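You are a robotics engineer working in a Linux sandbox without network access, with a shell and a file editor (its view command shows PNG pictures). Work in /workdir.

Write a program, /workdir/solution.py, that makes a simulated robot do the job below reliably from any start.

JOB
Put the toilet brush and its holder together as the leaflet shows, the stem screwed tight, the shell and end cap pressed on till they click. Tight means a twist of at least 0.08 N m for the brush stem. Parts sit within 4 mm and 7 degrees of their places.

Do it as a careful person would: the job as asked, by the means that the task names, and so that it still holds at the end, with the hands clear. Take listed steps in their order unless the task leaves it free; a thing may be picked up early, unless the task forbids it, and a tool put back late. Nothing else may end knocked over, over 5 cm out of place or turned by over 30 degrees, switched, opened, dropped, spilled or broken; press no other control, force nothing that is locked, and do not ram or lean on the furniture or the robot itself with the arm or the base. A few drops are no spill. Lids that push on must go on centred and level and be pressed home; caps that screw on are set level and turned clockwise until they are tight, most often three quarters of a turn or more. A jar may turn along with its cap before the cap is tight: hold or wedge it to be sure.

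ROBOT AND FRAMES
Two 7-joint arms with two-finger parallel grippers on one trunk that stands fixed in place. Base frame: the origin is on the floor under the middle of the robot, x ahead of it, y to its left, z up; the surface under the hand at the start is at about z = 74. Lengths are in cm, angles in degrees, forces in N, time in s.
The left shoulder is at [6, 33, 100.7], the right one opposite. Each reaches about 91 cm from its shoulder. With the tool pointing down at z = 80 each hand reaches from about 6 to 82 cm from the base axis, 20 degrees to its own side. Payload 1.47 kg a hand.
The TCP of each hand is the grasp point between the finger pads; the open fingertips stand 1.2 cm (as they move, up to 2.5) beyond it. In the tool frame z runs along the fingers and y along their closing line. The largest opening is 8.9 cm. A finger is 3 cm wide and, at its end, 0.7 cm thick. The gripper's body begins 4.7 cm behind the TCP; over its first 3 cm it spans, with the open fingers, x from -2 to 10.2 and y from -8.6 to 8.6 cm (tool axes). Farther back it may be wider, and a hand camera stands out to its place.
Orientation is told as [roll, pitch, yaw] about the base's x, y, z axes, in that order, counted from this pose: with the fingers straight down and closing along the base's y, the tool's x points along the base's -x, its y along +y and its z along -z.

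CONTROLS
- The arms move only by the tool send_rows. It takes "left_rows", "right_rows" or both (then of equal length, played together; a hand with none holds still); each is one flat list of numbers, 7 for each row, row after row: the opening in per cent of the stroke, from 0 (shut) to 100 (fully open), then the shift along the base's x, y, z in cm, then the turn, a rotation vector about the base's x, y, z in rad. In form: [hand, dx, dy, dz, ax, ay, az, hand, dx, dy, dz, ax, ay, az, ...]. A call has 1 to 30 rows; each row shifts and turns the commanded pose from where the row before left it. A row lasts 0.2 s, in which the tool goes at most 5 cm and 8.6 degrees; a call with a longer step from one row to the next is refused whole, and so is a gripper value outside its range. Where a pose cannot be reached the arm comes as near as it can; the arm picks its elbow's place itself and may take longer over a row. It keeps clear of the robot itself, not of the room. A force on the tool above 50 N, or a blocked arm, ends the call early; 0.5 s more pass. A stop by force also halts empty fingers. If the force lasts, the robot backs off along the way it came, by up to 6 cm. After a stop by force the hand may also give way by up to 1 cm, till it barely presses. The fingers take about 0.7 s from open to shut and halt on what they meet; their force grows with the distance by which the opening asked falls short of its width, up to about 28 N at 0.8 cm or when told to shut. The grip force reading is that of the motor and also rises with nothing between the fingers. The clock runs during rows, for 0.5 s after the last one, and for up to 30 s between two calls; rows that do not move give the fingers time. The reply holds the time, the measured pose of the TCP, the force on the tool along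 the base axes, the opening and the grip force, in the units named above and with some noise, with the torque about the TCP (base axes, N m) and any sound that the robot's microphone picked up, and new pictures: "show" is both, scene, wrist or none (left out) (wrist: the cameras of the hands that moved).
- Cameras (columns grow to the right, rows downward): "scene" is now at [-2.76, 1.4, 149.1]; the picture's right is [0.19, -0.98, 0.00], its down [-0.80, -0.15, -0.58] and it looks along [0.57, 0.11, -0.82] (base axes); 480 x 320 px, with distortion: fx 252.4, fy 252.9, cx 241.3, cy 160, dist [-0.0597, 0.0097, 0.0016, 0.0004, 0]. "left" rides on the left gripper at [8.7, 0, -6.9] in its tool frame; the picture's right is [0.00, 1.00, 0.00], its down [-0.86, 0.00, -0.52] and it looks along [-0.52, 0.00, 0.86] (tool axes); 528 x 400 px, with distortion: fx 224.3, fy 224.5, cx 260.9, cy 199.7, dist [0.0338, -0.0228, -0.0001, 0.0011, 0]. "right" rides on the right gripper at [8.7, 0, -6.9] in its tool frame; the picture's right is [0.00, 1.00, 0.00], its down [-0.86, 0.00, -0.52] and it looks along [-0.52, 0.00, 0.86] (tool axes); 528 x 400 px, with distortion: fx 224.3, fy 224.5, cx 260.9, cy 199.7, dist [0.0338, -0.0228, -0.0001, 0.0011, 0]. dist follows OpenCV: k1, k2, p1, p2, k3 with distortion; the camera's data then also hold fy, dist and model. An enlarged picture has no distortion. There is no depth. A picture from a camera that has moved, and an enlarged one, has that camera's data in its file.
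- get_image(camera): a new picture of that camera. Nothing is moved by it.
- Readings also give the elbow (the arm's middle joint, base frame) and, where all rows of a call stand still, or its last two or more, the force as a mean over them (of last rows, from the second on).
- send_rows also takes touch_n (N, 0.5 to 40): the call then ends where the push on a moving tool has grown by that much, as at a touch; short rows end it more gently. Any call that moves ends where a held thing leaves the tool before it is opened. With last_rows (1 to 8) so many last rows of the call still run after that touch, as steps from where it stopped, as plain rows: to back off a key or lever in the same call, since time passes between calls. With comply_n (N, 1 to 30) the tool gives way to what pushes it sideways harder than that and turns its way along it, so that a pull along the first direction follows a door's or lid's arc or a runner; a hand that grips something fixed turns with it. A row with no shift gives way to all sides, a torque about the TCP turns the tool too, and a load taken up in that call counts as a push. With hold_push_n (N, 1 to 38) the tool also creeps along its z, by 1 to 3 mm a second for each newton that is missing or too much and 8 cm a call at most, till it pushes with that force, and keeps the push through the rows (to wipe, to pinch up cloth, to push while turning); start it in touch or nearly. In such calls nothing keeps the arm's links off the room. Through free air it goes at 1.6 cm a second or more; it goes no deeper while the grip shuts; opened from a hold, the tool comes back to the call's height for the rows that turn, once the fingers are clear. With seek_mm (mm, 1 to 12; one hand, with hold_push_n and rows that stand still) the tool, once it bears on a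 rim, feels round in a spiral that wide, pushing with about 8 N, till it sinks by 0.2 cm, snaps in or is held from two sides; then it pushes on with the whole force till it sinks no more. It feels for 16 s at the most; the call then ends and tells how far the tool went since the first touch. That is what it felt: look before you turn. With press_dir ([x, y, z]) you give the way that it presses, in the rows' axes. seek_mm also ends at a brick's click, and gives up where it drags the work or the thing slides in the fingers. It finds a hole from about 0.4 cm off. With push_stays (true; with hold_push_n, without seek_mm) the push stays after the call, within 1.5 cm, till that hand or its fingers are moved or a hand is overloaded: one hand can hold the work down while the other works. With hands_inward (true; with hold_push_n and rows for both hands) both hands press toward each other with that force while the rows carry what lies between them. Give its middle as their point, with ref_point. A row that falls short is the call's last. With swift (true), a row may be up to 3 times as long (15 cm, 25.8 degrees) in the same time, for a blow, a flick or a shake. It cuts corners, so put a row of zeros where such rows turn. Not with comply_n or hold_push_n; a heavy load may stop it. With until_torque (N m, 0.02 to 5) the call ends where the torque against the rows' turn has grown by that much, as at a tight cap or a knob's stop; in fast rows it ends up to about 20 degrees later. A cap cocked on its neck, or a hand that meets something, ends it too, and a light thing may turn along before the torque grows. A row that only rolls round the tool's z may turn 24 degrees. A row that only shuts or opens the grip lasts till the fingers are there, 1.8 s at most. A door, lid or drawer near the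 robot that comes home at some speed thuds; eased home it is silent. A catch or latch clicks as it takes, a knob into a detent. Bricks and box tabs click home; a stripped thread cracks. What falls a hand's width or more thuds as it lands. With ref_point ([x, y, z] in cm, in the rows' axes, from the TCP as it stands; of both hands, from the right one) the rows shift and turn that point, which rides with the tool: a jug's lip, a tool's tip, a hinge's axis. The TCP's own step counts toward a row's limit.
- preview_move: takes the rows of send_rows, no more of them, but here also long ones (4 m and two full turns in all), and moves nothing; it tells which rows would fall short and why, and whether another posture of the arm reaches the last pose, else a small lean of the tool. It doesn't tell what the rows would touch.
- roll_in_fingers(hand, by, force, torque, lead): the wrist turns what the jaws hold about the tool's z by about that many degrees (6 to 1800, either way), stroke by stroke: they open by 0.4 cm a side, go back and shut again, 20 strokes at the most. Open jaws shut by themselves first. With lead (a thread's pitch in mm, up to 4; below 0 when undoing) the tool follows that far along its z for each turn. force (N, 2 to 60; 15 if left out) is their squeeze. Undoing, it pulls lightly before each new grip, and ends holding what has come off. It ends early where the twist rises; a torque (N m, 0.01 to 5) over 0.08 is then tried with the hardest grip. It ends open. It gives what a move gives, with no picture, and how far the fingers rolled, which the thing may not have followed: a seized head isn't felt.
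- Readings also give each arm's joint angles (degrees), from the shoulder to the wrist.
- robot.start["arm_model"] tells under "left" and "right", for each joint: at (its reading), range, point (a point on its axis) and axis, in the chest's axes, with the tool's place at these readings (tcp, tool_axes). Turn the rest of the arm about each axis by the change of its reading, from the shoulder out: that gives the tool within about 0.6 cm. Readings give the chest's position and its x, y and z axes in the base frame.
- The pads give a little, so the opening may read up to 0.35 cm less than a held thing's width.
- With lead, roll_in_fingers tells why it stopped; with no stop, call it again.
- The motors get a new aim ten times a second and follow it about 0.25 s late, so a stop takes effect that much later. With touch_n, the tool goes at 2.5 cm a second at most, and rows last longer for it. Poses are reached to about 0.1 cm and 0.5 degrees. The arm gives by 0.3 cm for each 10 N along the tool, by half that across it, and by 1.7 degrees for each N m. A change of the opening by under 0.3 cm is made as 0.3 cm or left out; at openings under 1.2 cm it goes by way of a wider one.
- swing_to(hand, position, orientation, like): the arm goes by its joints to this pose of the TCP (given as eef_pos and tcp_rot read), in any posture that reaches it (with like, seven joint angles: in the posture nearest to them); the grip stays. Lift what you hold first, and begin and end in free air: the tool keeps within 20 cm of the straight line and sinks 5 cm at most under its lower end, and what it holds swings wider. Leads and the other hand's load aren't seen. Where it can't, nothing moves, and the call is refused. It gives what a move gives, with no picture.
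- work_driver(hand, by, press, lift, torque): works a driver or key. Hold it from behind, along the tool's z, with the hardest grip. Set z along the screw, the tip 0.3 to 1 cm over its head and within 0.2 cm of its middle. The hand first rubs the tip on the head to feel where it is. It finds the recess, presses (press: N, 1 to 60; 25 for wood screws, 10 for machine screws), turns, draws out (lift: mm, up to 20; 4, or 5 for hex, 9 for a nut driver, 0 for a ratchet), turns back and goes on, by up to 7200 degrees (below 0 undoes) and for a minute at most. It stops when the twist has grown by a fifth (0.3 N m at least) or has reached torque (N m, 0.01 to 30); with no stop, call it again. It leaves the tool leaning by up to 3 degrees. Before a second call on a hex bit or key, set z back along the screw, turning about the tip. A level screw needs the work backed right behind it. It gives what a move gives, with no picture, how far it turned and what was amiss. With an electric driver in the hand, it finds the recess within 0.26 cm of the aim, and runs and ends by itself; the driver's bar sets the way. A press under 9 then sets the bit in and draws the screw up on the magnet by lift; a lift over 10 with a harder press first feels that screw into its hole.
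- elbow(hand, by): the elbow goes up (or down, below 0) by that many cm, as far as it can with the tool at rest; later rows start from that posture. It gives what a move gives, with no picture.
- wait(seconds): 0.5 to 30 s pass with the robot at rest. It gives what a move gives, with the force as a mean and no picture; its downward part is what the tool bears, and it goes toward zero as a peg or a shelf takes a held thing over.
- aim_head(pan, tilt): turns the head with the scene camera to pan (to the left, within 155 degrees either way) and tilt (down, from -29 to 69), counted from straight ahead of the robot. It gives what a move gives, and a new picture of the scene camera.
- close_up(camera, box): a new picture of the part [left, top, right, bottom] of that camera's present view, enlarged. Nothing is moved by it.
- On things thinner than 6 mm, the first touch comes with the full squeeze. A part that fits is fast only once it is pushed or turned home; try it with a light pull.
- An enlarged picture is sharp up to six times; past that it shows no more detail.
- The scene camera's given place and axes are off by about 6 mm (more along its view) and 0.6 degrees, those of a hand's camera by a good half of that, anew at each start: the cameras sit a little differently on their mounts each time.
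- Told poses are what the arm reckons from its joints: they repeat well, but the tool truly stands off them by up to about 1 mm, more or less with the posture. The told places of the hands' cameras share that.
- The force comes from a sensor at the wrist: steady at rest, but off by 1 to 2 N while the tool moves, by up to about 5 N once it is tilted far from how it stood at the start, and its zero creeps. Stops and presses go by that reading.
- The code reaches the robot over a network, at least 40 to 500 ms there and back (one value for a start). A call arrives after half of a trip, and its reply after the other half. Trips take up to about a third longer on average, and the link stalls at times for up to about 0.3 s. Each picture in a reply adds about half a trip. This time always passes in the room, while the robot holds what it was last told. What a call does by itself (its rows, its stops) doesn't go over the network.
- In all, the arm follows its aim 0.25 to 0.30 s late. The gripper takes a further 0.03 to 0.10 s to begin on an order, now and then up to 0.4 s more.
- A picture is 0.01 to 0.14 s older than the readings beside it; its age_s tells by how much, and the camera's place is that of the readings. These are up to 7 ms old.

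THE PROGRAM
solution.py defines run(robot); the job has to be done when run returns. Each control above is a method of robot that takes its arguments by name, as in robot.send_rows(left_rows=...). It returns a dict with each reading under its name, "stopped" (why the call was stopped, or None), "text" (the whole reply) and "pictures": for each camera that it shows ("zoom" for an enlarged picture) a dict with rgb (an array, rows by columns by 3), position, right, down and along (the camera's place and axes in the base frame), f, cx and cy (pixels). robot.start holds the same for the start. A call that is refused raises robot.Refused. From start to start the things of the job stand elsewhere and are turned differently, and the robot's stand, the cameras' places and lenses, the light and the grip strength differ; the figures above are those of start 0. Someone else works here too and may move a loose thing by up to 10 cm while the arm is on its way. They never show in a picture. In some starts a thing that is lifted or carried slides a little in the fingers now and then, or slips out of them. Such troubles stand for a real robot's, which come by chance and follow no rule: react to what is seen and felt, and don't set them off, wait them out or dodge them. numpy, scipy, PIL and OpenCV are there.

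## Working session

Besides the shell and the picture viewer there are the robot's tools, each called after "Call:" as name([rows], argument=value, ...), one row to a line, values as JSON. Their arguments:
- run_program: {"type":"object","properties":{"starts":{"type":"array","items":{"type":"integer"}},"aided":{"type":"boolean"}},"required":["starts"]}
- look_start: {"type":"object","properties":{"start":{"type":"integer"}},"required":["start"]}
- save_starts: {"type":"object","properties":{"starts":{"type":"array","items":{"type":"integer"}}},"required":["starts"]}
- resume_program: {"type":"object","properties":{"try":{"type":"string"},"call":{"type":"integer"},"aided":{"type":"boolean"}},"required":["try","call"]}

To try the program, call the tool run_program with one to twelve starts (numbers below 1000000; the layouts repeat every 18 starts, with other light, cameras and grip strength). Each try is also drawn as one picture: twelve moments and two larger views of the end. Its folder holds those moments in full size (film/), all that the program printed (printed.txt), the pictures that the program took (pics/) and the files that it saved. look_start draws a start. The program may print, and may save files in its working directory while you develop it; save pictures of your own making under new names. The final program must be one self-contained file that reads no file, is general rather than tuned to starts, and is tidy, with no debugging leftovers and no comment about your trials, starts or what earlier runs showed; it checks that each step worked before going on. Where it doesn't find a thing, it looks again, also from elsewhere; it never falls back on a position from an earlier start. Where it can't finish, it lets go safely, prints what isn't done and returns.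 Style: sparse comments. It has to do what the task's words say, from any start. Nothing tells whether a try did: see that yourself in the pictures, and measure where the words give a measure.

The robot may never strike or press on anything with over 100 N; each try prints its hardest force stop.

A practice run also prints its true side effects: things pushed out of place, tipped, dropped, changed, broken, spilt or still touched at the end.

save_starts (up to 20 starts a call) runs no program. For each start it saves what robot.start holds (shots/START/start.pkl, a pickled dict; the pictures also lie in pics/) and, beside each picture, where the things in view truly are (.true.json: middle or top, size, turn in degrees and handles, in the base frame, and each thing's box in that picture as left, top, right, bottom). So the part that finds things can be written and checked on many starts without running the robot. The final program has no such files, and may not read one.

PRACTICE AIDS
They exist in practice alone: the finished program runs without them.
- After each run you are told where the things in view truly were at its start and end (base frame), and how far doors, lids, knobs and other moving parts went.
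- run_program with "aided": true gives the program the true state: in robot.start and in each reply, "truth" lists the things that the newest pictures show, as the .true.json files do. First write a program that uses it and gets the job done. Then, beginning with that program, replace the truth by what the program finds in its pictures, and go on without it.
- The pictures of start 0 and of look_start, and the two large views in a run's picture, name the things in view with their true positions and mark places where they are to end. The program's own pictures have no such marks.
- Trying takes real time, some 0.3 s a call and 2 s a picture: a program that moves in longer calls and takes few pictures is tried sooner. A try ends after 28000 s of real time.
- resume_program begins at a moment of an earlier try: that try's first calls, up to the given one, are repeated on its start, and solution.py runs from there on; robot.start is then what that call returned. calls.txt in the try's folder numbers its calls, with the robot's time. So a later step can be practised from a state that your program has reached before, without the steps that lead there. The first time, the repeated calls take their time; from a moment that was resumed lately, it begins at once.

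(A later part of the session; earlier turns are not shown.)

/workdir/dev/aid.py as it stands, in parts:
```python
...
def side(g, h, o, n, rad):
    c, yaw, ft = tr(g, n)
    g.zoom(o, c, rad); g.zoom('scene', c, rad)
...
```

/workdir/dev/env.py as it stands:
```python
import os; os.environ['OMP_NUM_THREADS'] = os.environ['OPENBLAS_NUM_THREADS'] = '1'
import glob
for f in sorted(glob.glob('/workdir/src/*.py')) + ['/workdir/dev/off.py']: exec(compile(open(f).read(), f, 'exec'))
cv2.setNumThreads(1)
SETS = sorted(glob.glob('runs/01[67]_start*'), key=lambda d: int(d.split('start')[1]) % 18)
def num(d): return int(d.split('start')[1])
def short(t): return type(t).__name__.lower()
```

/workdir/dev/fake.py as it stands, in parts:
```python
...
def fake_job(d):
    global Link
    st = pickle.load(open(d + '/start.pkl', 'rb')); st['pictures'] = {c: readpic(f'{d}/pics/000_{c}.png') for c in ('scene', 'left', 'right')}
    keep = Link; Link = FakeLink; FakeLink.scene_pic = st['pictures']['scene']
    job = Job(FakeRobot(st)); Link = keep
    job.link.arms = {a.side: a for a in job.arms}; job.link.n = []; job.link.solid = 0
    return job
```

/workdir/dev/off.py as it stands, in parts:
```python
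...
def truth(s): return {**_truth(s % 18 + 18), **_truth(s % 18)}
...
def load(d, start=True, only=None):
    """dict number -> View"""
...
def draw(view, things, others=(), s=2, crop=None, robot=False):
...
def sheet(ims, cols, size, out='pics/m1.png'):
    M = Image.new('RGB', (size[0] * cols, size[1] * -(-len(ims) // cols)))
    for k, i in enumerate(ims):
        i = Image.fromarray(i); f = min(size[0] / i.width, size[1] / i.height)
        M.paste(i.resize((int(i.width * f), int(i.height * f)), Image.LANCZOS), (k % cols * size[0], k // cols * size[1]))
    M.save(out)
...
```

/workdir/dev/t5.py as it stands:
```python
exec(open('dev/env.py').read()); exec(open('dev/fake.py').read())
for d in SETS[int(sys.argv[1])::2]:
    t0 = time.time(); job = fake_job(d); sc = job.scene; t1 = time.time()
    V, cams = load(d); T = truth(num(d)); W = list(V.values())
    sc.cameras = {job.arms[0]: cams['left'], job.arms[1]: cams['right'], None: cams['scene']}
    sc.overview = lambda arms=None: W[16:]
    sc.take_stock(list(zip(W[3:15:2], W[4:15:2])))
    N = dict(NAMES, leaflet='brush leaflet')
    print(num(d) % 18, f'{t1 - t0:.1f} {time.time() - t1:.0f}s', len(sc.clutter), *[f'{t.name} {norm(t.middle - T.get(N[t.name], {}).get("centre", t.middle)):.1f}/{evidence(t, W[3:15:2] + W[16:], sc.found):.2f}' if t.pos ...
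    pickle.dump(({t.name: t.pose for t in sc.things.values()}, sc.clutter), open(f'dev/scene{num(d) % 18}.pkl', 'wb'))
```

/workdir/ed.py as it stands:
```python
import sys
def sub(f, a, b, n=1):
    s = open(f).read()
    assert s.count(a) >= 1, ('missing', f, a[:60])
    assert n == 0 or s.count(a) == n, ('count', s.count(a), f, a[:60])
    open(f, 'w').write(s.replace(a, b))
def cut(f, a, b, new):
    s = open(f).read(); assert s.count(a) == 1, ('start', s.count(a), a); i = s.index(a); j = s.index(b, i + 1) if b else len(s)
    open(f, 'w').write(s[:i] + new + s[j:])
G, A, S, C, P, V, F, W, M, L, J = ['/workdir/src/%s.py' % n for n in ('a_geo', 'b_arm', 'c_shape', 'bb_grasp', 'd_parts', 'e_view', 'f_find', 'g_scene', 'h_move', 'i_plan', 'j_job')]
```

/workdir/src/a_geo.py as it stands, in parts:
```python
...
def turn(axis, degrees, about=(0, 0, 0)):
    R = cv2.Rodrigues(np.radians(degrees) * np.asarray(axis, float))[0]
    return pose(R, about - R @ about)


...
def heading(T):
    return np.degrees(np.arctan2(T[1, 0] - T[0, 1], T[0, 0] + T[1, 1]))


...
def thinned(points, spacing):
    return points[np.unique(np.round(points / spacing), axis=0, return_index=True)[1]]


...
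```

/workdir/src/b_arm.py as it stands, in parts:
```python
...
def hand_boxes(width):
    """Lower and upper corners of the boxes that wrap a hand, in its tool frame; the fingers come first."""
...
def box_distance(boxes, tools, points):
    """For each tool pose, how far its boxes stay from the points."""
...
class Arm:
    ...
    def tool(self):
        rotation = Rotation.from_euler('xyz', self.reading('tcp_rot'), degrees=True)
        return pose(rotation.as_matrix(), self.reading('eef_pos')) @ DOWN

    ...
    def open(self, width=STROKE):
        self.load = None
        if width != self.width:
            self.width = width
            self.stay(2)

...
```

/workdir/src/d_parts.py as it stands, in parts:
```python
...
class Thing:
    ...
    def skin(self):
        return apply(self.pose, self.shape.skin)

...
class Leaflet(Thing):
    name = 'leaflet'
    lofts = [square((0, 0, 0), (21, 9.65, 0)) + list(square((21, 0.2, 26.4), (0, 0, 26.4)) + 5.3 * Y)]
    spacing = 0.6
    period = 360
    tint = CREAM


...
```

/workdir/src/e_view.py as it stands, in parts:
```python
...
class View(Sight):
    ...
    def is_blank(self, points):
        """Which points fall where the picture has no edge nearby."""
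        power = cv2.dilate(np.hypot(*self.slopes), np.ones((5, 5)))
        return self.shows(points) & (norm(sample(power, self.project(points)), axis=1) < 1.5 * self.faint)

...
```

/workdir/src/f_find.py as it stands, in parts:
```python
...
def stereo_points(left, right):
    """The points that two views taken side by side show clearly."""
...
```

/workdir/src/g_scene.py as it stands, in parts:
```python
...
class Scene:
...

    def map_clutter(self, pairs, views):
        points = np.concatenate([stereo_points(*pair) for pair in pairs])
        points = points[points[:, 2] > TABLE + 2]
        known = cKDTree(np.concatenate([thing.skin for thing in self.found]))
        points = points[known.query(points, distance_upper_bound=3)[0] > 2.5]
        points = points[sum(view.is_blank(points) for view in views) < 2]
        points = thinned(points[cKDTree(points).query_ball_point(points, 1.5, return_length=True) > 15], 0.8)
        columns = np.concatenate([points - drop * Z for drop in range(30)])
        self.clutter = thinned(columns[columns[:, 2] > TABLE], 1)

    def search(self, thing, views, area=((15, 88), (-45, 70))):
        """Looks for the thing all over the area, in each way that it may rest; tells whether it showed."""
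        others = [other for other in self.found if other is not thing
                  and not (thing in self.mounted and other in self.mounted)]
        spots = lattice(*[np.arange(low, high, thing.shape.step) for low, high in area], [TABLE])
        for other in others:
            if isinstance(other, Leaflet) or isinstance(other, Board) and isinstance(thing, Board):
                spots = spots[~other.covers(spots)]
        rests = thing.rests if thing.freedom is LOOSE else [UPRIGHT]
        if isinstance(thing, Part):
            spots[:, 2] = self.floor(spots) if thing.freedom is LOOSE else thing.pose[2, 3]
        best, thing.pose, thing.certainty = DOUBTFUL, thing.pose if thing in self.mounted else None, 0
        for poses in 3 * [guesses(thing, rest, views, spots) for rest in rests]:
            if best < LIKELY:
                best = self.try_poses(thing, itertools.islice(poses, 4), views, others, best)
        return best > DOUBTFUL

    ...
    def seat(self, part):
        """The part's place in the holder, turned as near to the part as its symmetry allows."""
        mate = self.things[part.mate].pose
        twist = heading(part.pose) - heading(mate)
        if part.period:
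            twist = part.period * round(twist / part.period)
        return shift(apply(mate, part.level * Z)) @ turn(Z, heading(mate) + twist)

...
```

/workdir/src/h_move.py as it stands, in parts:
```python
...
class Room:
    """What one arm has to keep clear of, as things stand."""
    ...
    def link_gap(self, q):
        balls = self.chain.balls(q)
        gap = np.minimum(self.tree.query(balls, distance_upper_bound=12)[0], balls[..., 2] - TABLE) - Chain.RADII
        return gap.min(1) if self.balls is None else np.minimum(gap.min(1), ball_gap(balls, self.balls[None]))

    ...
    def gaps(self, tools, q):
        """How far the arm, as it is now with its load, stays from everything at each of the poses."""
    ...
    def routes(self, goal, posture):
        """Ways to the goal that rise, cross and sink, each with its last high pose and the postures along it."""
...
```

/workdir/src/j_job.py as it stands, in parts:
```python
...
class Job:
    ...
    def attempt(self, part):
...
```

```bash
cd /workdir && cat > dev/t9.py <<'EOF'
exec(open('dev/env.py').read()); exec(open('dev/fake.py').read())
lays = [int(a) for a in sys.argv[1:]]
for d in SETS:
    L = num(d) % 18
    if L not in lays: continue
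    job = fake_job(d); sc = job.scene
    poses, sc.clutter = pickle.load(open(f'dev/scene{L}.pkl', 'rb'))
    for n, t in sc.things.items(): t.pose = poses[n]
    sc.inspect = lambda part, arm=None: True
    sc.look = lambda *a, **k: []
    sc.measure = lambda *a, **k: []
    job.link.sounds = 'snap'
    shut = Arm.shut_on
    def shut_on(self, part, grasp):
        job.link.solid = grasp.width; shut(self, part, grasp)
        z = (part.pose @ grasp.tool)[:3, 2]
        print(f'[{self.side[0].upper()} {type(grasp).__name__[0]} c{grasp.cost:.1f} s{int(grasp.seats)} dip{np.degrees(np.arccos(-z[2])):.0f} rel{np.degrees(np.arccos(-grasp.tool[2, 2])):.0f} z{self.tool[2, 3]:.0f}]', end=' ')
    Arm.shut_on = shut_on
    def push(self, force, rows=5, **o): job.link.sounds += 'snap'
    Arm.push = push
    act = Arm.act
    def act2(self, control, **kw):
        if control == 'roll_in_fingers': return 'torque asked'
        job.link.solid = self.grasp.width if self.load else job.link.solid if self.width == 0 else 0
        return act(self, control, **kw)
    Arm.act = act2
    print('layout', L)
    for name in job.ORDER:
        t0 = time.process_time(); job.link.n.clear(); part = sc.things[name]; print('  ', name, end=' ')
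        try:
            job.link.sounds = ''; job.attempt(part)
        except Setback as e:
            import traceback
            print('FAIL', e, [f.name for f in traceback.extract_tb(e.__traceback__)][1:], end=' ')
            for a in job.arms: a.load = None
            part.pose = UPRIGHT; part.pose = sc.seat(part)
        part.freedom = MOUNTED; sc.mounted.append(part)
        print(f'{time.process_time() - t0:.0f}s rows', sum(n for n in job.link.n if n != 'swing'), 'swings', job.link.n.count('swing'), flush=True)
    Arm.shut_on = shut; Arm.act = act
EOF
timeout 550 python dev/t9.py 0 1 2
```

```text
layout 0
   shell FAIL there is no free way for the arm ['attempt', 'locate', 'park', 'look_from', 'travel', 'travel'] 1s rows 51 swings 0
   cup FAIL there is no free way for the arm ['attempt', 'locate', 'park', 'look_from', 'travel', 'travel'] 0s rows 0 swings 0
   head FAIL there is no free way for the arm ['attempt', 'locate', 'park', 'look_from', 'travel', 'travel'] 0s rows 0 swings 0
   guard FAIL there is no free way for the arm ['attempt', 'locate', 'park', 'look_from', 'travel', 'travel'] 0s rows 0 swings 0
   stem FAIL there is no free way for the arm ['attempt', 'locate', 'park', 'look_from', 'travel', 'travel'] 0s rows 0 swings 0
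   grip FAIL there is no free way for the arm ['attempt', 'locate', 'park', 'look_from', 'travel', 'travel'] 0s rows 0 swings 0
   cap FAIL there is no free way for the arm ['attempt', 'locate', 'park', 'look_from', 'travel', 'travel'] 0s rows 0 swings 0
layout 1
   shell [L H c0.5 s0 dip55 rel180 z86] [R G c0.0 s1 dip90 rel0 z104] 5s rows 410 swings 1
   cup [L G c0.0 s1 dip0 rel0 z85] 2s rows 165 swings 0
   head [L G c0.0 s1 dip1 rel0 z86] 2s rows 146 swings 0
   guard [L G c0.3 s1 dip7 rel0 z78] 1s rows 140 swings 0
   stem FAIL there is no free way for the arm ['attempt', 'take', 'travel', 'travel'] 11s rows 2 swings 0
   grip [R G c2.6 s1 dip11 rel90 z77] FAIL there is no free way for the arm ['attempt', 'park', 'look_from', 'travel', 'travel'] 2s rows 137 swings 0
   cap FAIL there is no free way for the arm ['attempt', 'locate', 'park', 'look_from', 'travel', 'travel'] 0s rows 0 swings 0
layout 2
   shell FAIL no hand can take it where it lies ['attempt', 'pick'] 1s rows 101 swings 0
   cup [L G c0.0 s1 dip0 rel0 z85] 2s rows 184 swings 0
   head [L G c0.0 s1 dip2 rel0 z86] 2s rows 151 swings 0
   guard [L G c0.3 s1 dip6 rel0 z78] 2s rows 169 swings 0
   stem [L G c0.0 s0 dip70 rel70 z84] [R G c0.2 s0 dip31 rel110 z89] [L G c0.0 s1 dip62 rel0 z100] 17s rows 360 swings 0
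   grip [L G c0.0 s1 dip0 rel0 z82] 2s rows 151 swings 0
   cap [L G c0.3 s1 dip5 rel0 z77] 3s rows 148 swings 0/workdir/src/b_arm.py:178: UserWarning: Gimbal lock detected. Setting third angle to zero since it is not possible to uniquely determine all angles.
  stopped = self.link(control, **arguments)['stopped'] or ''
```

```bash
cd /workdir && cat > dev/dbg.py <<'EOF'
import warnings; warnings.filterwarnings('ignore', message='Gimbal')
_travel = Room.travel
def _dbg_travel(self, goal, posture):
    try: return _travel(self, goal, posture)
    except Setback as e:
        print('\n  TRAVEL', e, self.arm.side, self.arm.tool[:3, 3], '->', goal[:3, 3], np.degrees(self.arm.joints).round(), np.degrees(posture).round())
        for path, crest, q in itertools.islice(self.routes(goal, posture), 4):
            g = self.gaps(path, q); k = g.argmin(); boxes = hand_boxes(self.arm.opening)
            print('     n', len(path), 'zmax %.0f' % path[:, 2, 3].max(), 'gap0 %.1f min %.1f at' % (g[0], g[k]), k, path[k, :3, 3], 'hand', box_distance(boxes, path[k:k + 1], self.points), 'link', self.link_gap(q[k:k + 1]),
                  'near', self.points[self.tree.query(path[k, :3, 3])[1]])
        raise
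Room.travel = _dbg_travel
EOF
sed -i "1s/.*/exec(open('dev\/env.py').read()); exec(open('dev\/fake.py').read()); exec(open('dev\/dbg.py').read())/" dev/t9.py
timeout 550 python dev/t9.py 0 1 | cut -c1-220 | head -60
cat > dev/t10.py <<'EOF'
exec(open('dev/env.py').read())
things = {k.name: k() for k in (Rack, Foot, Board, Cup, Guard, Leaflet, Grip, Cap, Head, Shell, Stem)}
ims = []
for d in SETS:
    L = num(d) % 18
    poses, cl = pickle.load(open(f'dev/scene{L}.pkl', 'rb'))
    im = np.full((100 * 2 + 40, 200 * 2, 3), 255, np.uint8)
    def put(P, c=None):
        for p in P[np.argsort(P[:, 2])]:
            h = (p[2] - 74) / 30
            cv2.circle(im, (int((110 - p[1]) * 2), int((110 - p[0]) * 2)), 1, c or tuple(int(v) for v in cv2.applyColorMap(np.uint8([[255 * min(h, 1)]]), cv2.COLORMAP_JET)[0, 0, ::-1]), -1)
    for n, t in things.items():
        t.pose = poses[n]
        if t.pose is not None: put(t.skin[:1500], (200, 200, 200) if n in ('rack', 'board', 'leaflet') else (80, 80, 80))
    put(cl); cv2.putText(im, f'{L} z{cl[:, 2].max():.0f}', (5, 235), 0, .6, (0, 0, 0)); im[0] = im[:, 0] = 0
    ims.append(im)
sheet(ims, 4, (400, 240))
EOF
python dev/t10.py
```

```text
layout 0
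   shell 
  TRAVEL there is no free way for the arm right [ 53.81 -24.45  98.27] -> [ 37.37 -35.84 111.19] [ -68.   25.   90.  110.  -27.   72. -150.] [-21. -33.  -2. 126.  23.  89.  85.]
FAIL there is no free way for the arm ['attempt', 'locate', 'park', 'look_from', 'travel', '_dbg_travel', 'travel'] 1s rows 51 swings 0
   cup 
  TRAVEL there is no free way for the arm right [ 53.81 -24.45  98.27] -> [ 37.37 -35.84 111.19] [ -68.   25.   90.  110.  -27.   72. -150.] [-21. -33.  -2. 126.  23.  89.  85.]
FAIL there is no free way for the arm ['attempt', 'locate', 'park', 'look_from', 'travel', '_dbg_travel', 'travel'] 1s rows 0 swings 0
   head 
  TRAVEL there is no free way for the arm right [ 53.81 -24.45  98.27] -> [ 37.37 -35.84 111.19] [ -68.   25.   90.  110.  -27.   72. -150.] [-21. -33.  -2. 126.  23.  89.  85.]
FAIL there is no free way for the arm ['attempt', 'locate', 'park', 'look_from', 'travel', '_dbg_travel', 'travel'] 1s rows 0 swings 0
   guard 
  TRAVEL there is no free way for the arm right [ 53.81 -24.45  98.27] -> [ 37.37 -35.84 111.19] [ -68.   25.   90.  110.  -27.   72. -150.] [-21. -33.  -2. 126.  23.  89.  85.]
FAIL there is no free way for the arm ['attempt', 'locate', 'park', 'look_from', 'travel', '_dbg_travel', 'travel'] 1s rows 0 swings 0
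   stem 
  TRAVEL there is no free way for the arm right [ 53.81 -24.45  98.27] -> [ 37.37 -35.84 111.19] [ -68.   25.   90.  110.  -27.   72. -150.] [-21. -33.  -2. 126.  23.  89.  85.]
FAIL there is no free way for the arm ['attempt', 'locate', 'park', 'look_from', 'travel', '_dbg_travel', 'travel'] 1s rows 0 swings 0
   grip 
  TRAVEL there is no free way for the arm right [ 53.81 -24.45  98.27] -> [ 37.37 -35.84 111.19] [ -68.   25.   90.  110.  -27.   72. -150.] [-21. -33.  -2. 126.  23.  89.  85.]
FAIL there is no free way for the arm ['attempt', 'locate', 'park', 'look_from', 'travel', '_dbg_travel', 'travel'] 1s rows 0 swings 0
   cap 
  TRAVEL there is no free way for the arm right [ 53.81 -24.45  98.27] -> [ 37.37 -35.84 111.19] [ -68.   25.   90.  110.  -27.   72. -150.] [-21. -33.  -2. 126.  23.  89.  85.]
FAIL there is no free way for the arm ['attempt', 'locate', 'park', 'look_from', 'travel', '_dbg_travel', 'travel'] 1s rows 0 swings 0
layout 1
   shell [L H c0.5 s0 dip55 rel180 z86] [R G c0.0 s1 dip90 rel0 z104] 5s rows 410 swings 1
   cup [L G c0.0 s1 dip0 rel0 z85] 2s rows 165 swings 0
   head [L G c0.0 s1 dip1 rel0 z86] 2s rows 146 swings 0
   guard [L G c0.3 s1 dip7 rel0 z78] 1s rows 140 swings 0
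   stem 
  TRAVEL there is no free way for the arm left [ 34.1   60.11 113.12] -> [ 48.68 -13.36  86.65] [-56.  -6.  -1.  98.  20. 102.  57.] [ 57.  41.   0. 126.  24. -58.  -6.]
FAIL there is no free way for the arm ['attempt', 'take', 'travel', '_dbg_travel', 'travel'] 11s rows 2 swings 0
   grip [R G c2.6 s1 dip11 rel90 z77] 
  TRAVEL there is no free way for the arm right [ 41.61  17.72 104.63] -> [ 37.29 -35.76 111.21] [ 84.  34.  -7.  90. -83.  93. 125.] [-21. -33.  -2. 126.  23.  89.  85.]
     n 32 zmax 111 gap0 1.4 min -0.6 at 3 [ 41.61  17.72 111.21] hand [4.] link [-1.56] near [ 47.65  15.75 106.33]
     n 34 zmax 115 gap0 1.4 min -0.7 at 3 [ 41.61  17.72 112.56] hand [4.] link [-1.67] near [ 47.65  15.75 106.33]
     n 37 zmax 120 gap0 1.4 min -1.0 at 8 [ 41.47  15.94 120.21] hand [4.] link [-2.04] near [ 47.65  15.75 106.33]
     n 42 zmax 126 gap0 1.4 min -4.6 at 13 [ 40.89  10.42 126.21] hand [4.] link [-5.64] near [ 47.75  15.19 106.33]
FAIL there is no free way for the arm ['attempt', 'park', 'look_from', 'travel', '_dbg_travel', 'travel'] 2s rows 137 swings 0
   cap 
  TRAVEL there is no free way for the arm right [ 41.61  17.72 104.63] -> [ 37.29 -35.76 111.21] [ 84.  34.  -7.  90. -83.  93. 125.] [-21. -33.  -2. 126.  23.  89.  85.]
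     n 32 zmax 111 gap0 1.4 min -0.6 at 3 [ 41.61  17.72 111.21] hand [4.] link [-1.56] near [ 47.65  15.75 106.33]
     n 34 zmax 115 gap0 1.4 min -0.7 at 3 [ 41.61  17.72 112.56] hand [4.] link [-1.67] near [ 47.65  15.75 106.33]
     n 37 zmax 120 gap0 1.4 min -1.0 at 8 [ 41.47  15.94 120.21] hand [4.] link [-2.04] near [ 47.65  15.75 106.33]
     n 42 zmax 126 gap0 1.4 min -4.6 at 13 [ 40.89  10.42 126.21] hand [4.] link [-5.64] near [ 47.75  15.19 106.33]
FAIL there is no free way for the arm ['attempt', 'locate', 'park', 'look_from', 'travel', '_dbg_travel', 'travel'] 1s rows 0 swings 0
```

View /workdir/pics/m1.png

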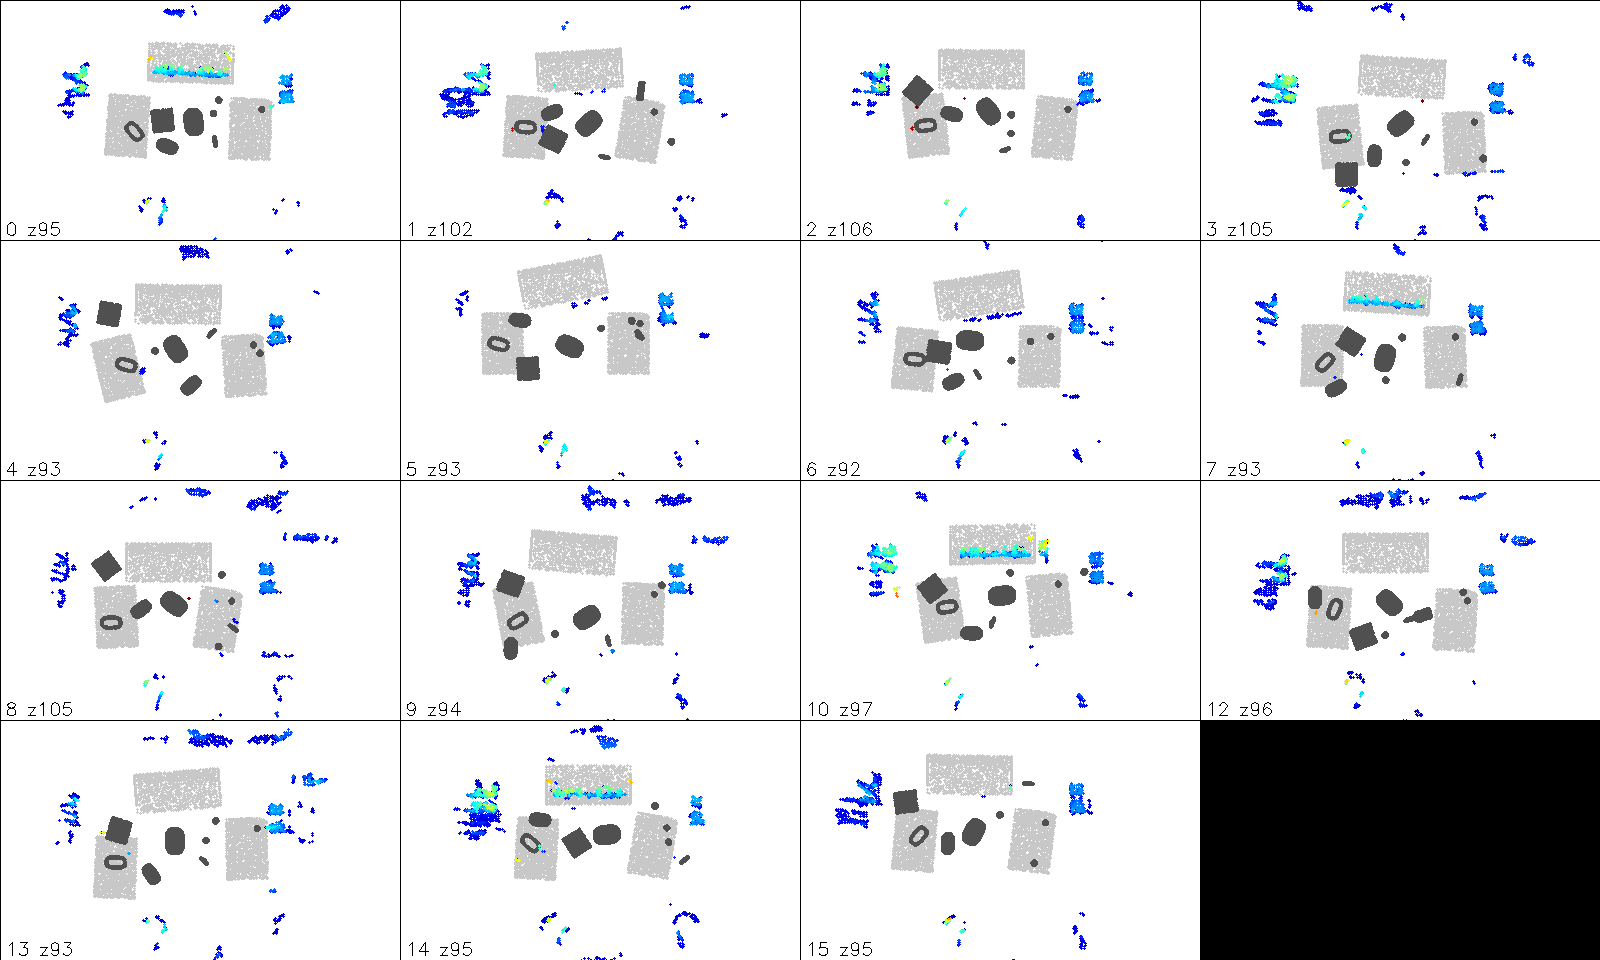

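```bash
cd /workdir && cat > dev/t11.py <<'EOF'
exec(open('dev/env.py').read())
lf = Leaflet(); ims = []
for d in SETS:
    L = num(d) % 18
    poses, cl = pickle.load(open(f'dev/scene{L}.pkl', 'rb'))
    t = truth(L).get('brush leaflet')
    print(L, poses['leaflet'][:3, 3], round(heading(poses['leaflet'])), t)
    if L in (0, 10):
        V, cams = load(d); W = list(V.values()); lf.pose = poses['leaflet']
        ims += [draw(W[k], [lf], s=1) for k in (3, 7, 9)]
sheet(ims, 3, (528, 400))
EOF
python dev/t11.py
```

```text
0 [78.42 14.51 74.03] 88 {'name': 'brush leaflet', 'centre': [78.2, 14.3, 87.3], 'size': [42.0, 19.3, 26.5], 'yaw': -92.0, 'tilt': 0, 'foot_top_z': [74.0, 100.5], 'box': [121, 256, 375, 391]}
1 [74.77 20.14 74.27] -87 {'name': 'brush leaflet', 'centre': [74.6, 20.3, 87.3], 'size': [42.0, 19.3, 26.5], 'yaw': -87.0, 'tilt': 0, 'foot_top_z': [74.0, 100.5], 'box': [133, 233, 391, 389]}
2 [75.29 19.1  74.17] -90 {'name': 'brush leaflet', 'centre': [75.1, 18.9, 87.3], 'size': [42.0, 19.3, 26.5], 'yaw': -91.0, 'tilt': 0, 'foot_top_z': [74.0, 100.5], 'box': [119, 239, 382, 384]}
3 [71.33  9.02 74.14] -94 {'name': 'brush leaflet', 'centre': [71.2, 8.9, 87.3], 'size': [42.0, 19.3, 26.5], 'yaw': -94.0, 'tilt': 0, 'foot_top_z': [74.0, 100.5], 'box': [73, 220, 364, 399]}
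4 [77.8  20.96 74.11] -91 {'name': 'brush leaflet', 'centre': [77.8, 21.0, 87.3], 'size': [42.0, 19.3, 26.5], 'yaw': -91.0, 'tilt': 0, 'foot_top_z': [74.0, 100.5], 'box': [119, 245, 379, 373]}
5 [88.74 28.5  74.09] -79 None
6 [82.29 20.43 74.06] -82 None
7 [83.27 16.36 74.02] 86 None
8 [68.65 25.89 74.12] -90 {'name': 'brush leaflet', 'centre': [68.6, 25.8, 87.3], 'size': [42.0, 19.3, 26.5], 'yaw': -90.0, 'tilt': 0, 'foot_top_z': [74.0, 100.5], 'box': [154, 215, 393, 357]}
9 [73.49 23.6  74.23] -95 {'name': 'brush leaflet', 'centre': [73.3, 23.6, 87.3], 'size': [42.0, 19.3, 26.5], 'yaw': -95.0, 'tilt': 0, 'foot_top_z': [74.0, 100.5], 'box': [147, 215, 385, 359]}
10 [77.76 13.86 74.02] 91 {'name': 'brush leaflet', 'centre': [77.8, 7.8, 87.3], 'size': [42.0, 19.3, 26.5], 'yaw': -89.0, 'tilt': 0, 'foot_top_z': [74.0, 100.5], 'box': [-5, 237, 270, 405]}
12 [73.47 17.21 74.18] -90 {'name': 'brush leaflet', 'centre': [73.3, 17.3, 87.3], 'size': [42.0, 19.3, 26.5], 'yaw': -90.0, 'tilt': 0, 'foot_top_z': [74.0, 100.5], 'box': [142, 234, 397, 371]}
13 [74.58 21.16 74.11] -85 {'name': 'brush leaflet', 'centre': [74.5, 21.1, 87.3], 'size': [42.0, 19.3, 26.5], 'yaw': -85.0, 'tilt': 0, 'foot_top_z': [74.0, 100.5], 'box': [116, 231, 358, 404]}
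14 [77.51 15.55 74.06] 90 None
15 [82.51 25.3  74.11] -91 {'name': 'brush leaflet', 'centre': [82.1, 25.4, 87.3], 'size': [42.0, 19.3, 26.5], 'yaw': -91.0, 'tilt': 0, 'foot_top_z': [74.0, 100.5], 'box': [163, 262, 382, 363]}
```

View /workdir/pics/m1.png

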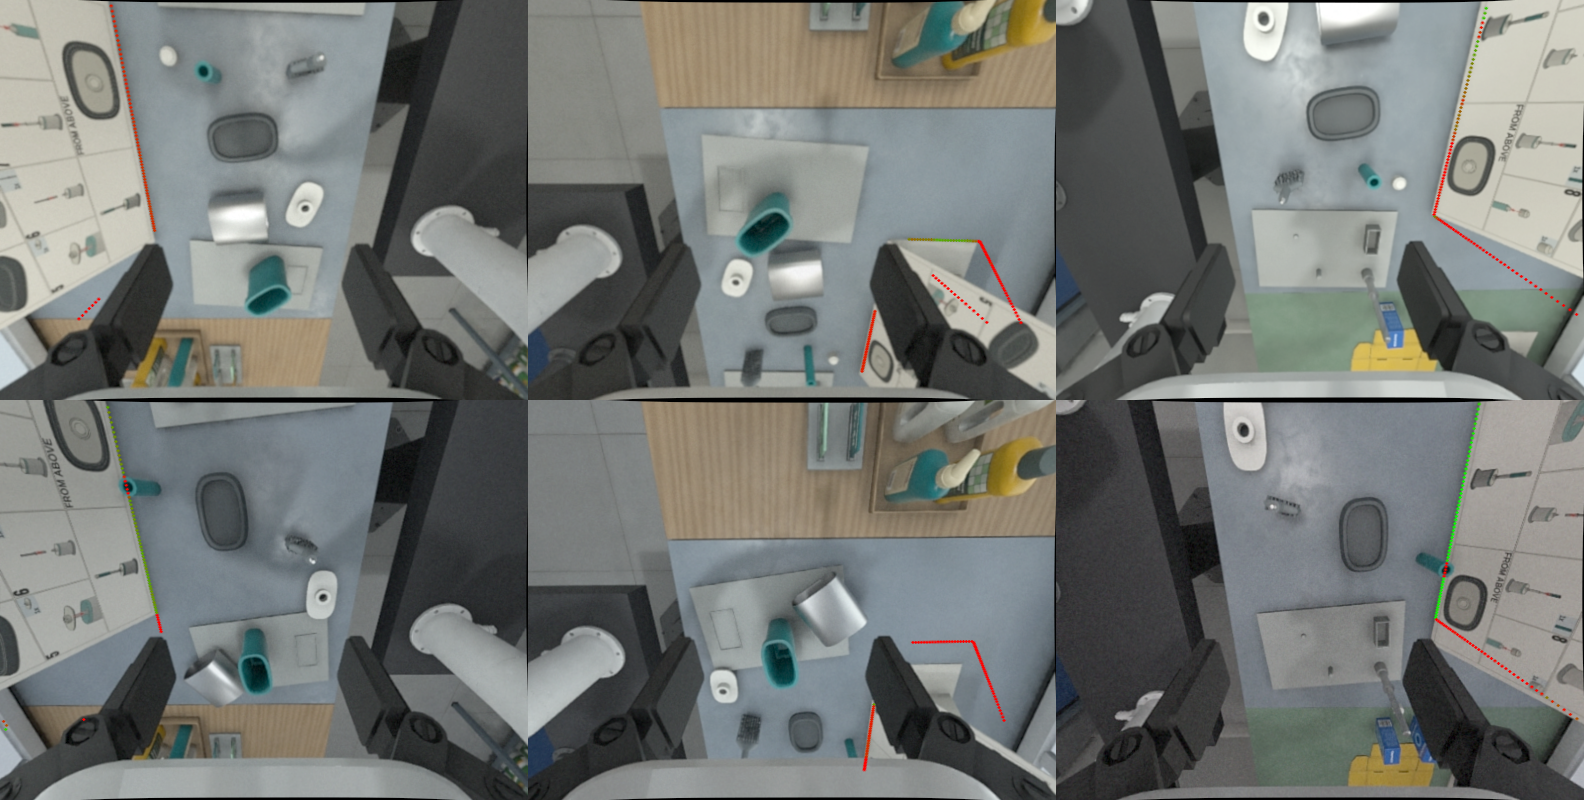

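```bash
cd /workdir && python - <<'EOF'
from ed import *
sub(P, """    spacing = 0.6
    period = 360
    tint = CREAM""", """    spacing = 0.6
    rests, period = (turn(Z, -135),), 90  # it faces the reader
    tint = CREAM""")
sub(W, "rests = thing.rests if thing.freedom is LOOSE else [UPRIGHT]", "rests = [UPRIGHT] if thing in self.mounted else thing.rests")
cut(W, "    def map_clutter", "    def search(", '''    def map_clutter(self, pairs, views):
        """Keeps the raised points that belong to no known thing and that two pairs of views agree on."""
        clouds = [stereo_points(*pair) for pair in pairs]
        clouds = [thinned(cloud[cloud[:, 2] > TABLE + 2], 0.5) for cloud in clouds]
        points = thinned(np.concatenate(clouds), 0.8)
        known = cKDTree(np.concatenate([thing.skin for thing in self.found]))
        points = points[known.query(points, distance_upper_bound=3)[0] > 2.5]
        points = points[sum(view.is_blank(points) for view in views) < 2]
        points = points[sum(cKDTree(cloud).query_ball_point(points, 2, return_length=True) > 3 for cloud in clouds) > 1]
        columns = np.concatenate([points - drop * Z for drop in range(30)])
        self.clutter = thinned(columns[columns[:, 2] > TABLE], 1)

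''')
EOF
(python dev/t5.py 0 > /tmp/a.txt 2>&1 & python dev/t5.py 1 > /tmp/b.txt 2>&1; wait); cat /tmp/a.txt /tmp/b.txt | sort -n; python dev/t10.py
```

```text
0 0.8 17s 1326 rack 0.1/0.93 foot 0.1/0.96 board 0.2/1.01 cup 0.1/0.76 guard 0.2/0.99 leaflet 0.2/0.91 grip 0.2/0.99 cap 0.2/0.93 head 0.2/1.06 shell 0.2/0.96 stem 0.3/0.90
1 0.8 17s 2102 rack 0.2/0.98 foot 0.1/1.03 board 0.1/1.02 cup 0.2/0.96 guard 0.2/1.04 leaflet 0.3/1.09 grip 0.2/0.92 cap 0.2/0.92 head 0.3/1.02 shell 0.2/0.99 stem 0.2/1.00
2 0.8 21s 1608 rack 0.2/0.97 foot 0.2/0.99 board 0.3/1.03 cup 0.3/0.96 guard 0.2/1.02 leaflet 0.3/1.11 grip 0.2/1.02 cap 0.2/0.93 head 0.2/1.01 shell 0.3/0.94 stem 0.2/0.81
3 0.9 21s 2586 rack 0.1/0.91 foot 0.1/0.96 board 0.2/1.00 cup 0.2/0.96 guard 0.1/1.01 leaflet 0.2/1.05 grip 0.1/1.02 cap 0.1/0.90 head 0.1/0.98 shell 0.2/1.02 stem 0.1/0.86
4 0.8 16s 1173 rack 0.2/0.98 foot 0.3/1.01 board 0.4/1.06 cup 0.2/0.98 guard 0.1/1.05 leaflet 0.0/1.15 grip 0.1/1.11 cap 0.2/1.04 head 0.2/1.07 shell 0.4/1.06 stem 0.1/1.00
5 0.9 17s 850 rack 0.1/0.97 foot 0.2/1.00 board 0.4/1.04 cup 0.2/0.96 guard 0.1/1.01 leaflet 0.0/1.10 grip 0.1/1.01 cap 0.0/0.95 head 0.9/0.86 shell 0.1/1.09 stem 0.1/1.00
6 0.8 16s 1230 rack 0.3/0.99 foot 0.2/0.97 board 0.4/1.04 cup 0.2/1.00 guard 0.2/1.01 leaflet 0.0/1.01 grip 0.2/0.91 cap 0.6/0.95 head 0.1/1.07 shell 0.2/0.92 stem 0.3/1.00
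7 0.8 16s 1036 rack 0.2/0.95 foot 0.2/1.04 board 0.4/1.03 cup 0.2/0.98 guard 0.2/1.03 leaflet 0.0/1.15 grip 0.1/1.04 cap 0.1/0.92 head 0.3/0.99 shell 0.3/1.01 stem 0.1/1.09
8 0.8 18s 840 rack 0.1/0.95 foot 0.3/1.03 board 0.3/1.09 cup 0.1/0.97 guard 0.2/1.05 leaflet 0.1/1.03 grip 0.1/1.14 cap 0.2/0.96 head 0.2/1.07 shell 0.2/1.04 stem 0.1/0.99
9 0.8 14s 1254 rack 0.1/0.99 foot 0.1/1.02 board 0.0/1.05 cup 0.2/1.00 guard 0.2/1.02 leaflet 0.2/1.01 grip 0.2/1.04 cap 0.1/0.93 head 0.1/0.98 shell 0.2/1.01 stem 0.2/1.05
10 0.8 23s 2457 rack 0.2/0.90 foot 0.2/0.96 board 0.4/0.94 cup 0.2/0.95 guard 0.2/0.98 leaflet 11.0/0.72 grip 0.2/1.01 cap 0.1/0.81 head 0.2/0.90 shell 0.3/0.91 stem 0.0/0.95
12 0.8 17s 1887 rack 0.1/0.93 foot 0.1/1.00 board 0.2/1.02 cup 0.2/0.97 guard 0.2/1.01 leaflet 0.2/1.08 grip 0.1/1.00 cap 0.1/0.96 head 0.1/0.92 shell 0.1/0.93 stem 0.0/0.85
13 0.8 16s 1035 rack 0.1/0.91 foot 0.1/0.98 board 2.6/0.79 cup 0.1/0.89 guard 0.2/1.04 leaflet 0.1/1.01 grip 0.1/1.00 cap 0.1/0.91 head 0.1/0.85 shell 0.1/0.99 stem 0.2/0.90
14 0.8 15s 2559 rack 0.1/0.94 foot 0.1/1.03 board 0.0/1.07 cup 0.2/1.01 guard 0.2/1.02 leaflet 0.0/1.03 grip 0.1/1.01 cap 0.1/1.06 head 0.2/0.78 shell 0.2/0.96 stem 0.1/0.92
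15 0.8 15s 1305 rack 0.1/0.98 foot 0.1/0.99 board 0.2/1.06 cup 0.2/0.97 guard 0.2/1.02 leaflet 0.4/1.04 grip 0.2/1.08 cap 0.1/0.98 head 0.2/1.30 shell 0.1/1.04 stem 0.2/1.07
```

```bash
cd /workdir && cat dev/t6.py; cp pics/m1.png pics/m2.png; python dev/t6.py 10 leaflet; python dev/t6.py 13 board; python dev/t6.py 0 cup
```

```text
exec(open('dev/env.py').read()); exec(open('dev/fake.py').read())
_ev = evidence
def evidence(t, v, o):
    e = _ev(t, v, o)
    if t.name in sys.argv[2:]: print(t.name, t.middle, round(heading(t.pose)), round(lean(t.pose)), round(e, 2))
    return e
d = [d for d in SETS if num(d) % 18 == int(sys.argv[1])][0]
job = fake_job(d); sc = job.scene
V, cams = load(d); T = truth(num(d)); W = list(V.values())
sc.cameras = {job.arms[0]: cams['left'], job.arms[1]: cams['right'], None: cams['scene']}
sc.overview = lambda arms=None: W[16:]
sc.take_stock(list(zip(W[3:15:2], W[4:15:2])))
for n in sys.argv[2:]: print(T[NAMES[n]])
b = sc.things['board']
if b.pose is None: b.pose = true_pose(T[NAMES['board']], b.shape); b.pose[2, 3] = TABLE; fit([b], W[3:], sc.found); evidence(b, W[3:], sc.found)
sheet([draw(W[i], sc.found) for i in (3, 5, 7, 16)], 2, (700, 530))
leaflet [31.03 34.72 87.19] -78 0 0.11
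leaflet [30.61 31.6  87.22] -70 0 0.09
leaflet [51.4  61.37 87.2 ] -104 0 0.12
leaflet [78.   -3.23 87.23] -89 0 0.77
leaflet [33.42 33.55 87.2 ] -97 0 0.13
leaflet [27.49 34.58 87.22] -64 0 0.08
leaflet [41.53 53.53 87.23] -94 0 0.17
leaflet [16.27 54.14 87.24] -90 0 0.4
leaflet [30.11 27.51 87.2 ] -104 0 0.08
leaflet [69.56  7.11 87.19] -62 0 0.08
leaflet [31.25 35.01 87.25] -100 0 0.11
leaflet [ 76.34 -13.86  87.24] -97 0 0.33
board [75.13 14.99 74.41] 4 0 0.57
board [55.18 11.81 74.31] 4 0 0.4
board [74.93 17.59 74.41] 4 0 0.51
board [50.5   7.26 74.34] 94 0 0.32
board [46.47 51.76 74.16] 87 0 0.56
board [75.54  9.66 74.4 ] 4 0 0.4
board [74.69 20.86 74.4 ] 4 0 0.5
board [74.24 26.88 74.35] 4 0 0.56
board [80.51 10.37 74.39] 94 0 0.49
board [75.78  6.64 74.41] 4 0 0.39
board [45.96 11.56 74.27] 1 0 0.29
board [33.78 52.39 74.13] 87 0 0.63
{'name': 'holder parts board', 'centre': [38.8, 52.1, 74.5], 'size': [20.0, 30.0, 1.1], 'yaw': -92.0, 'tilt': 0, 'foot_top_z': [74.0, 75.1], 'box': [335, 9, 520, 200]}
cup [44.24 42.87 79.73] 41 0 0.73
cup [44.23 42.86 79.52] 40 0 0.73
cup [44.24 42.88 79.6 ] 41 0 0.74
cup [44.24 42.87 79.49] 41 1 0.73
cup [44.1  44.16 77.85] 66 89 0.25
cup [44.95 41.41 75.86] 103 91 0.24
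cup [67.32 70.59 75.85] 83 72 0.36
cup [44.33 44.54 77.46] 150 82 0.23
cup [44.99 43.17 81.19] 10 91 0.29
cup [44.23 41.32 79.  ] 170 95 0.21
cup [45.24 40.78 79.22] 5 87 0.24
cup [44.55 42.96 78.75] 62 96 0.28
cup [44.21 42.87 79.42] 140 179 0.81
cup [44.23 42.8  79.43] -88 179 0.8
cup [44.51 42.78 79.66] 169 178 0.6
cup [44.22 42.84 79.45] -160 179 0.79
{'name': 'drip cup', 'centre': [44.3, 42.8, 79.6], 'size': [10.0, 5.8, 9.7], 'yaw': -140.0, 'tilt': 0, 'foot_top_z': [74.8, 84.5], 'box': [416, 111, 528, 204]}Traceback (most recent call last):
  File "/workdir/dev/t6.py", line 13, in <module>
    for n in sys.argv[2:]: print(T[NAMES[n]])
                                   ~~~~~^^^
KeyError: 'leaflet'
```

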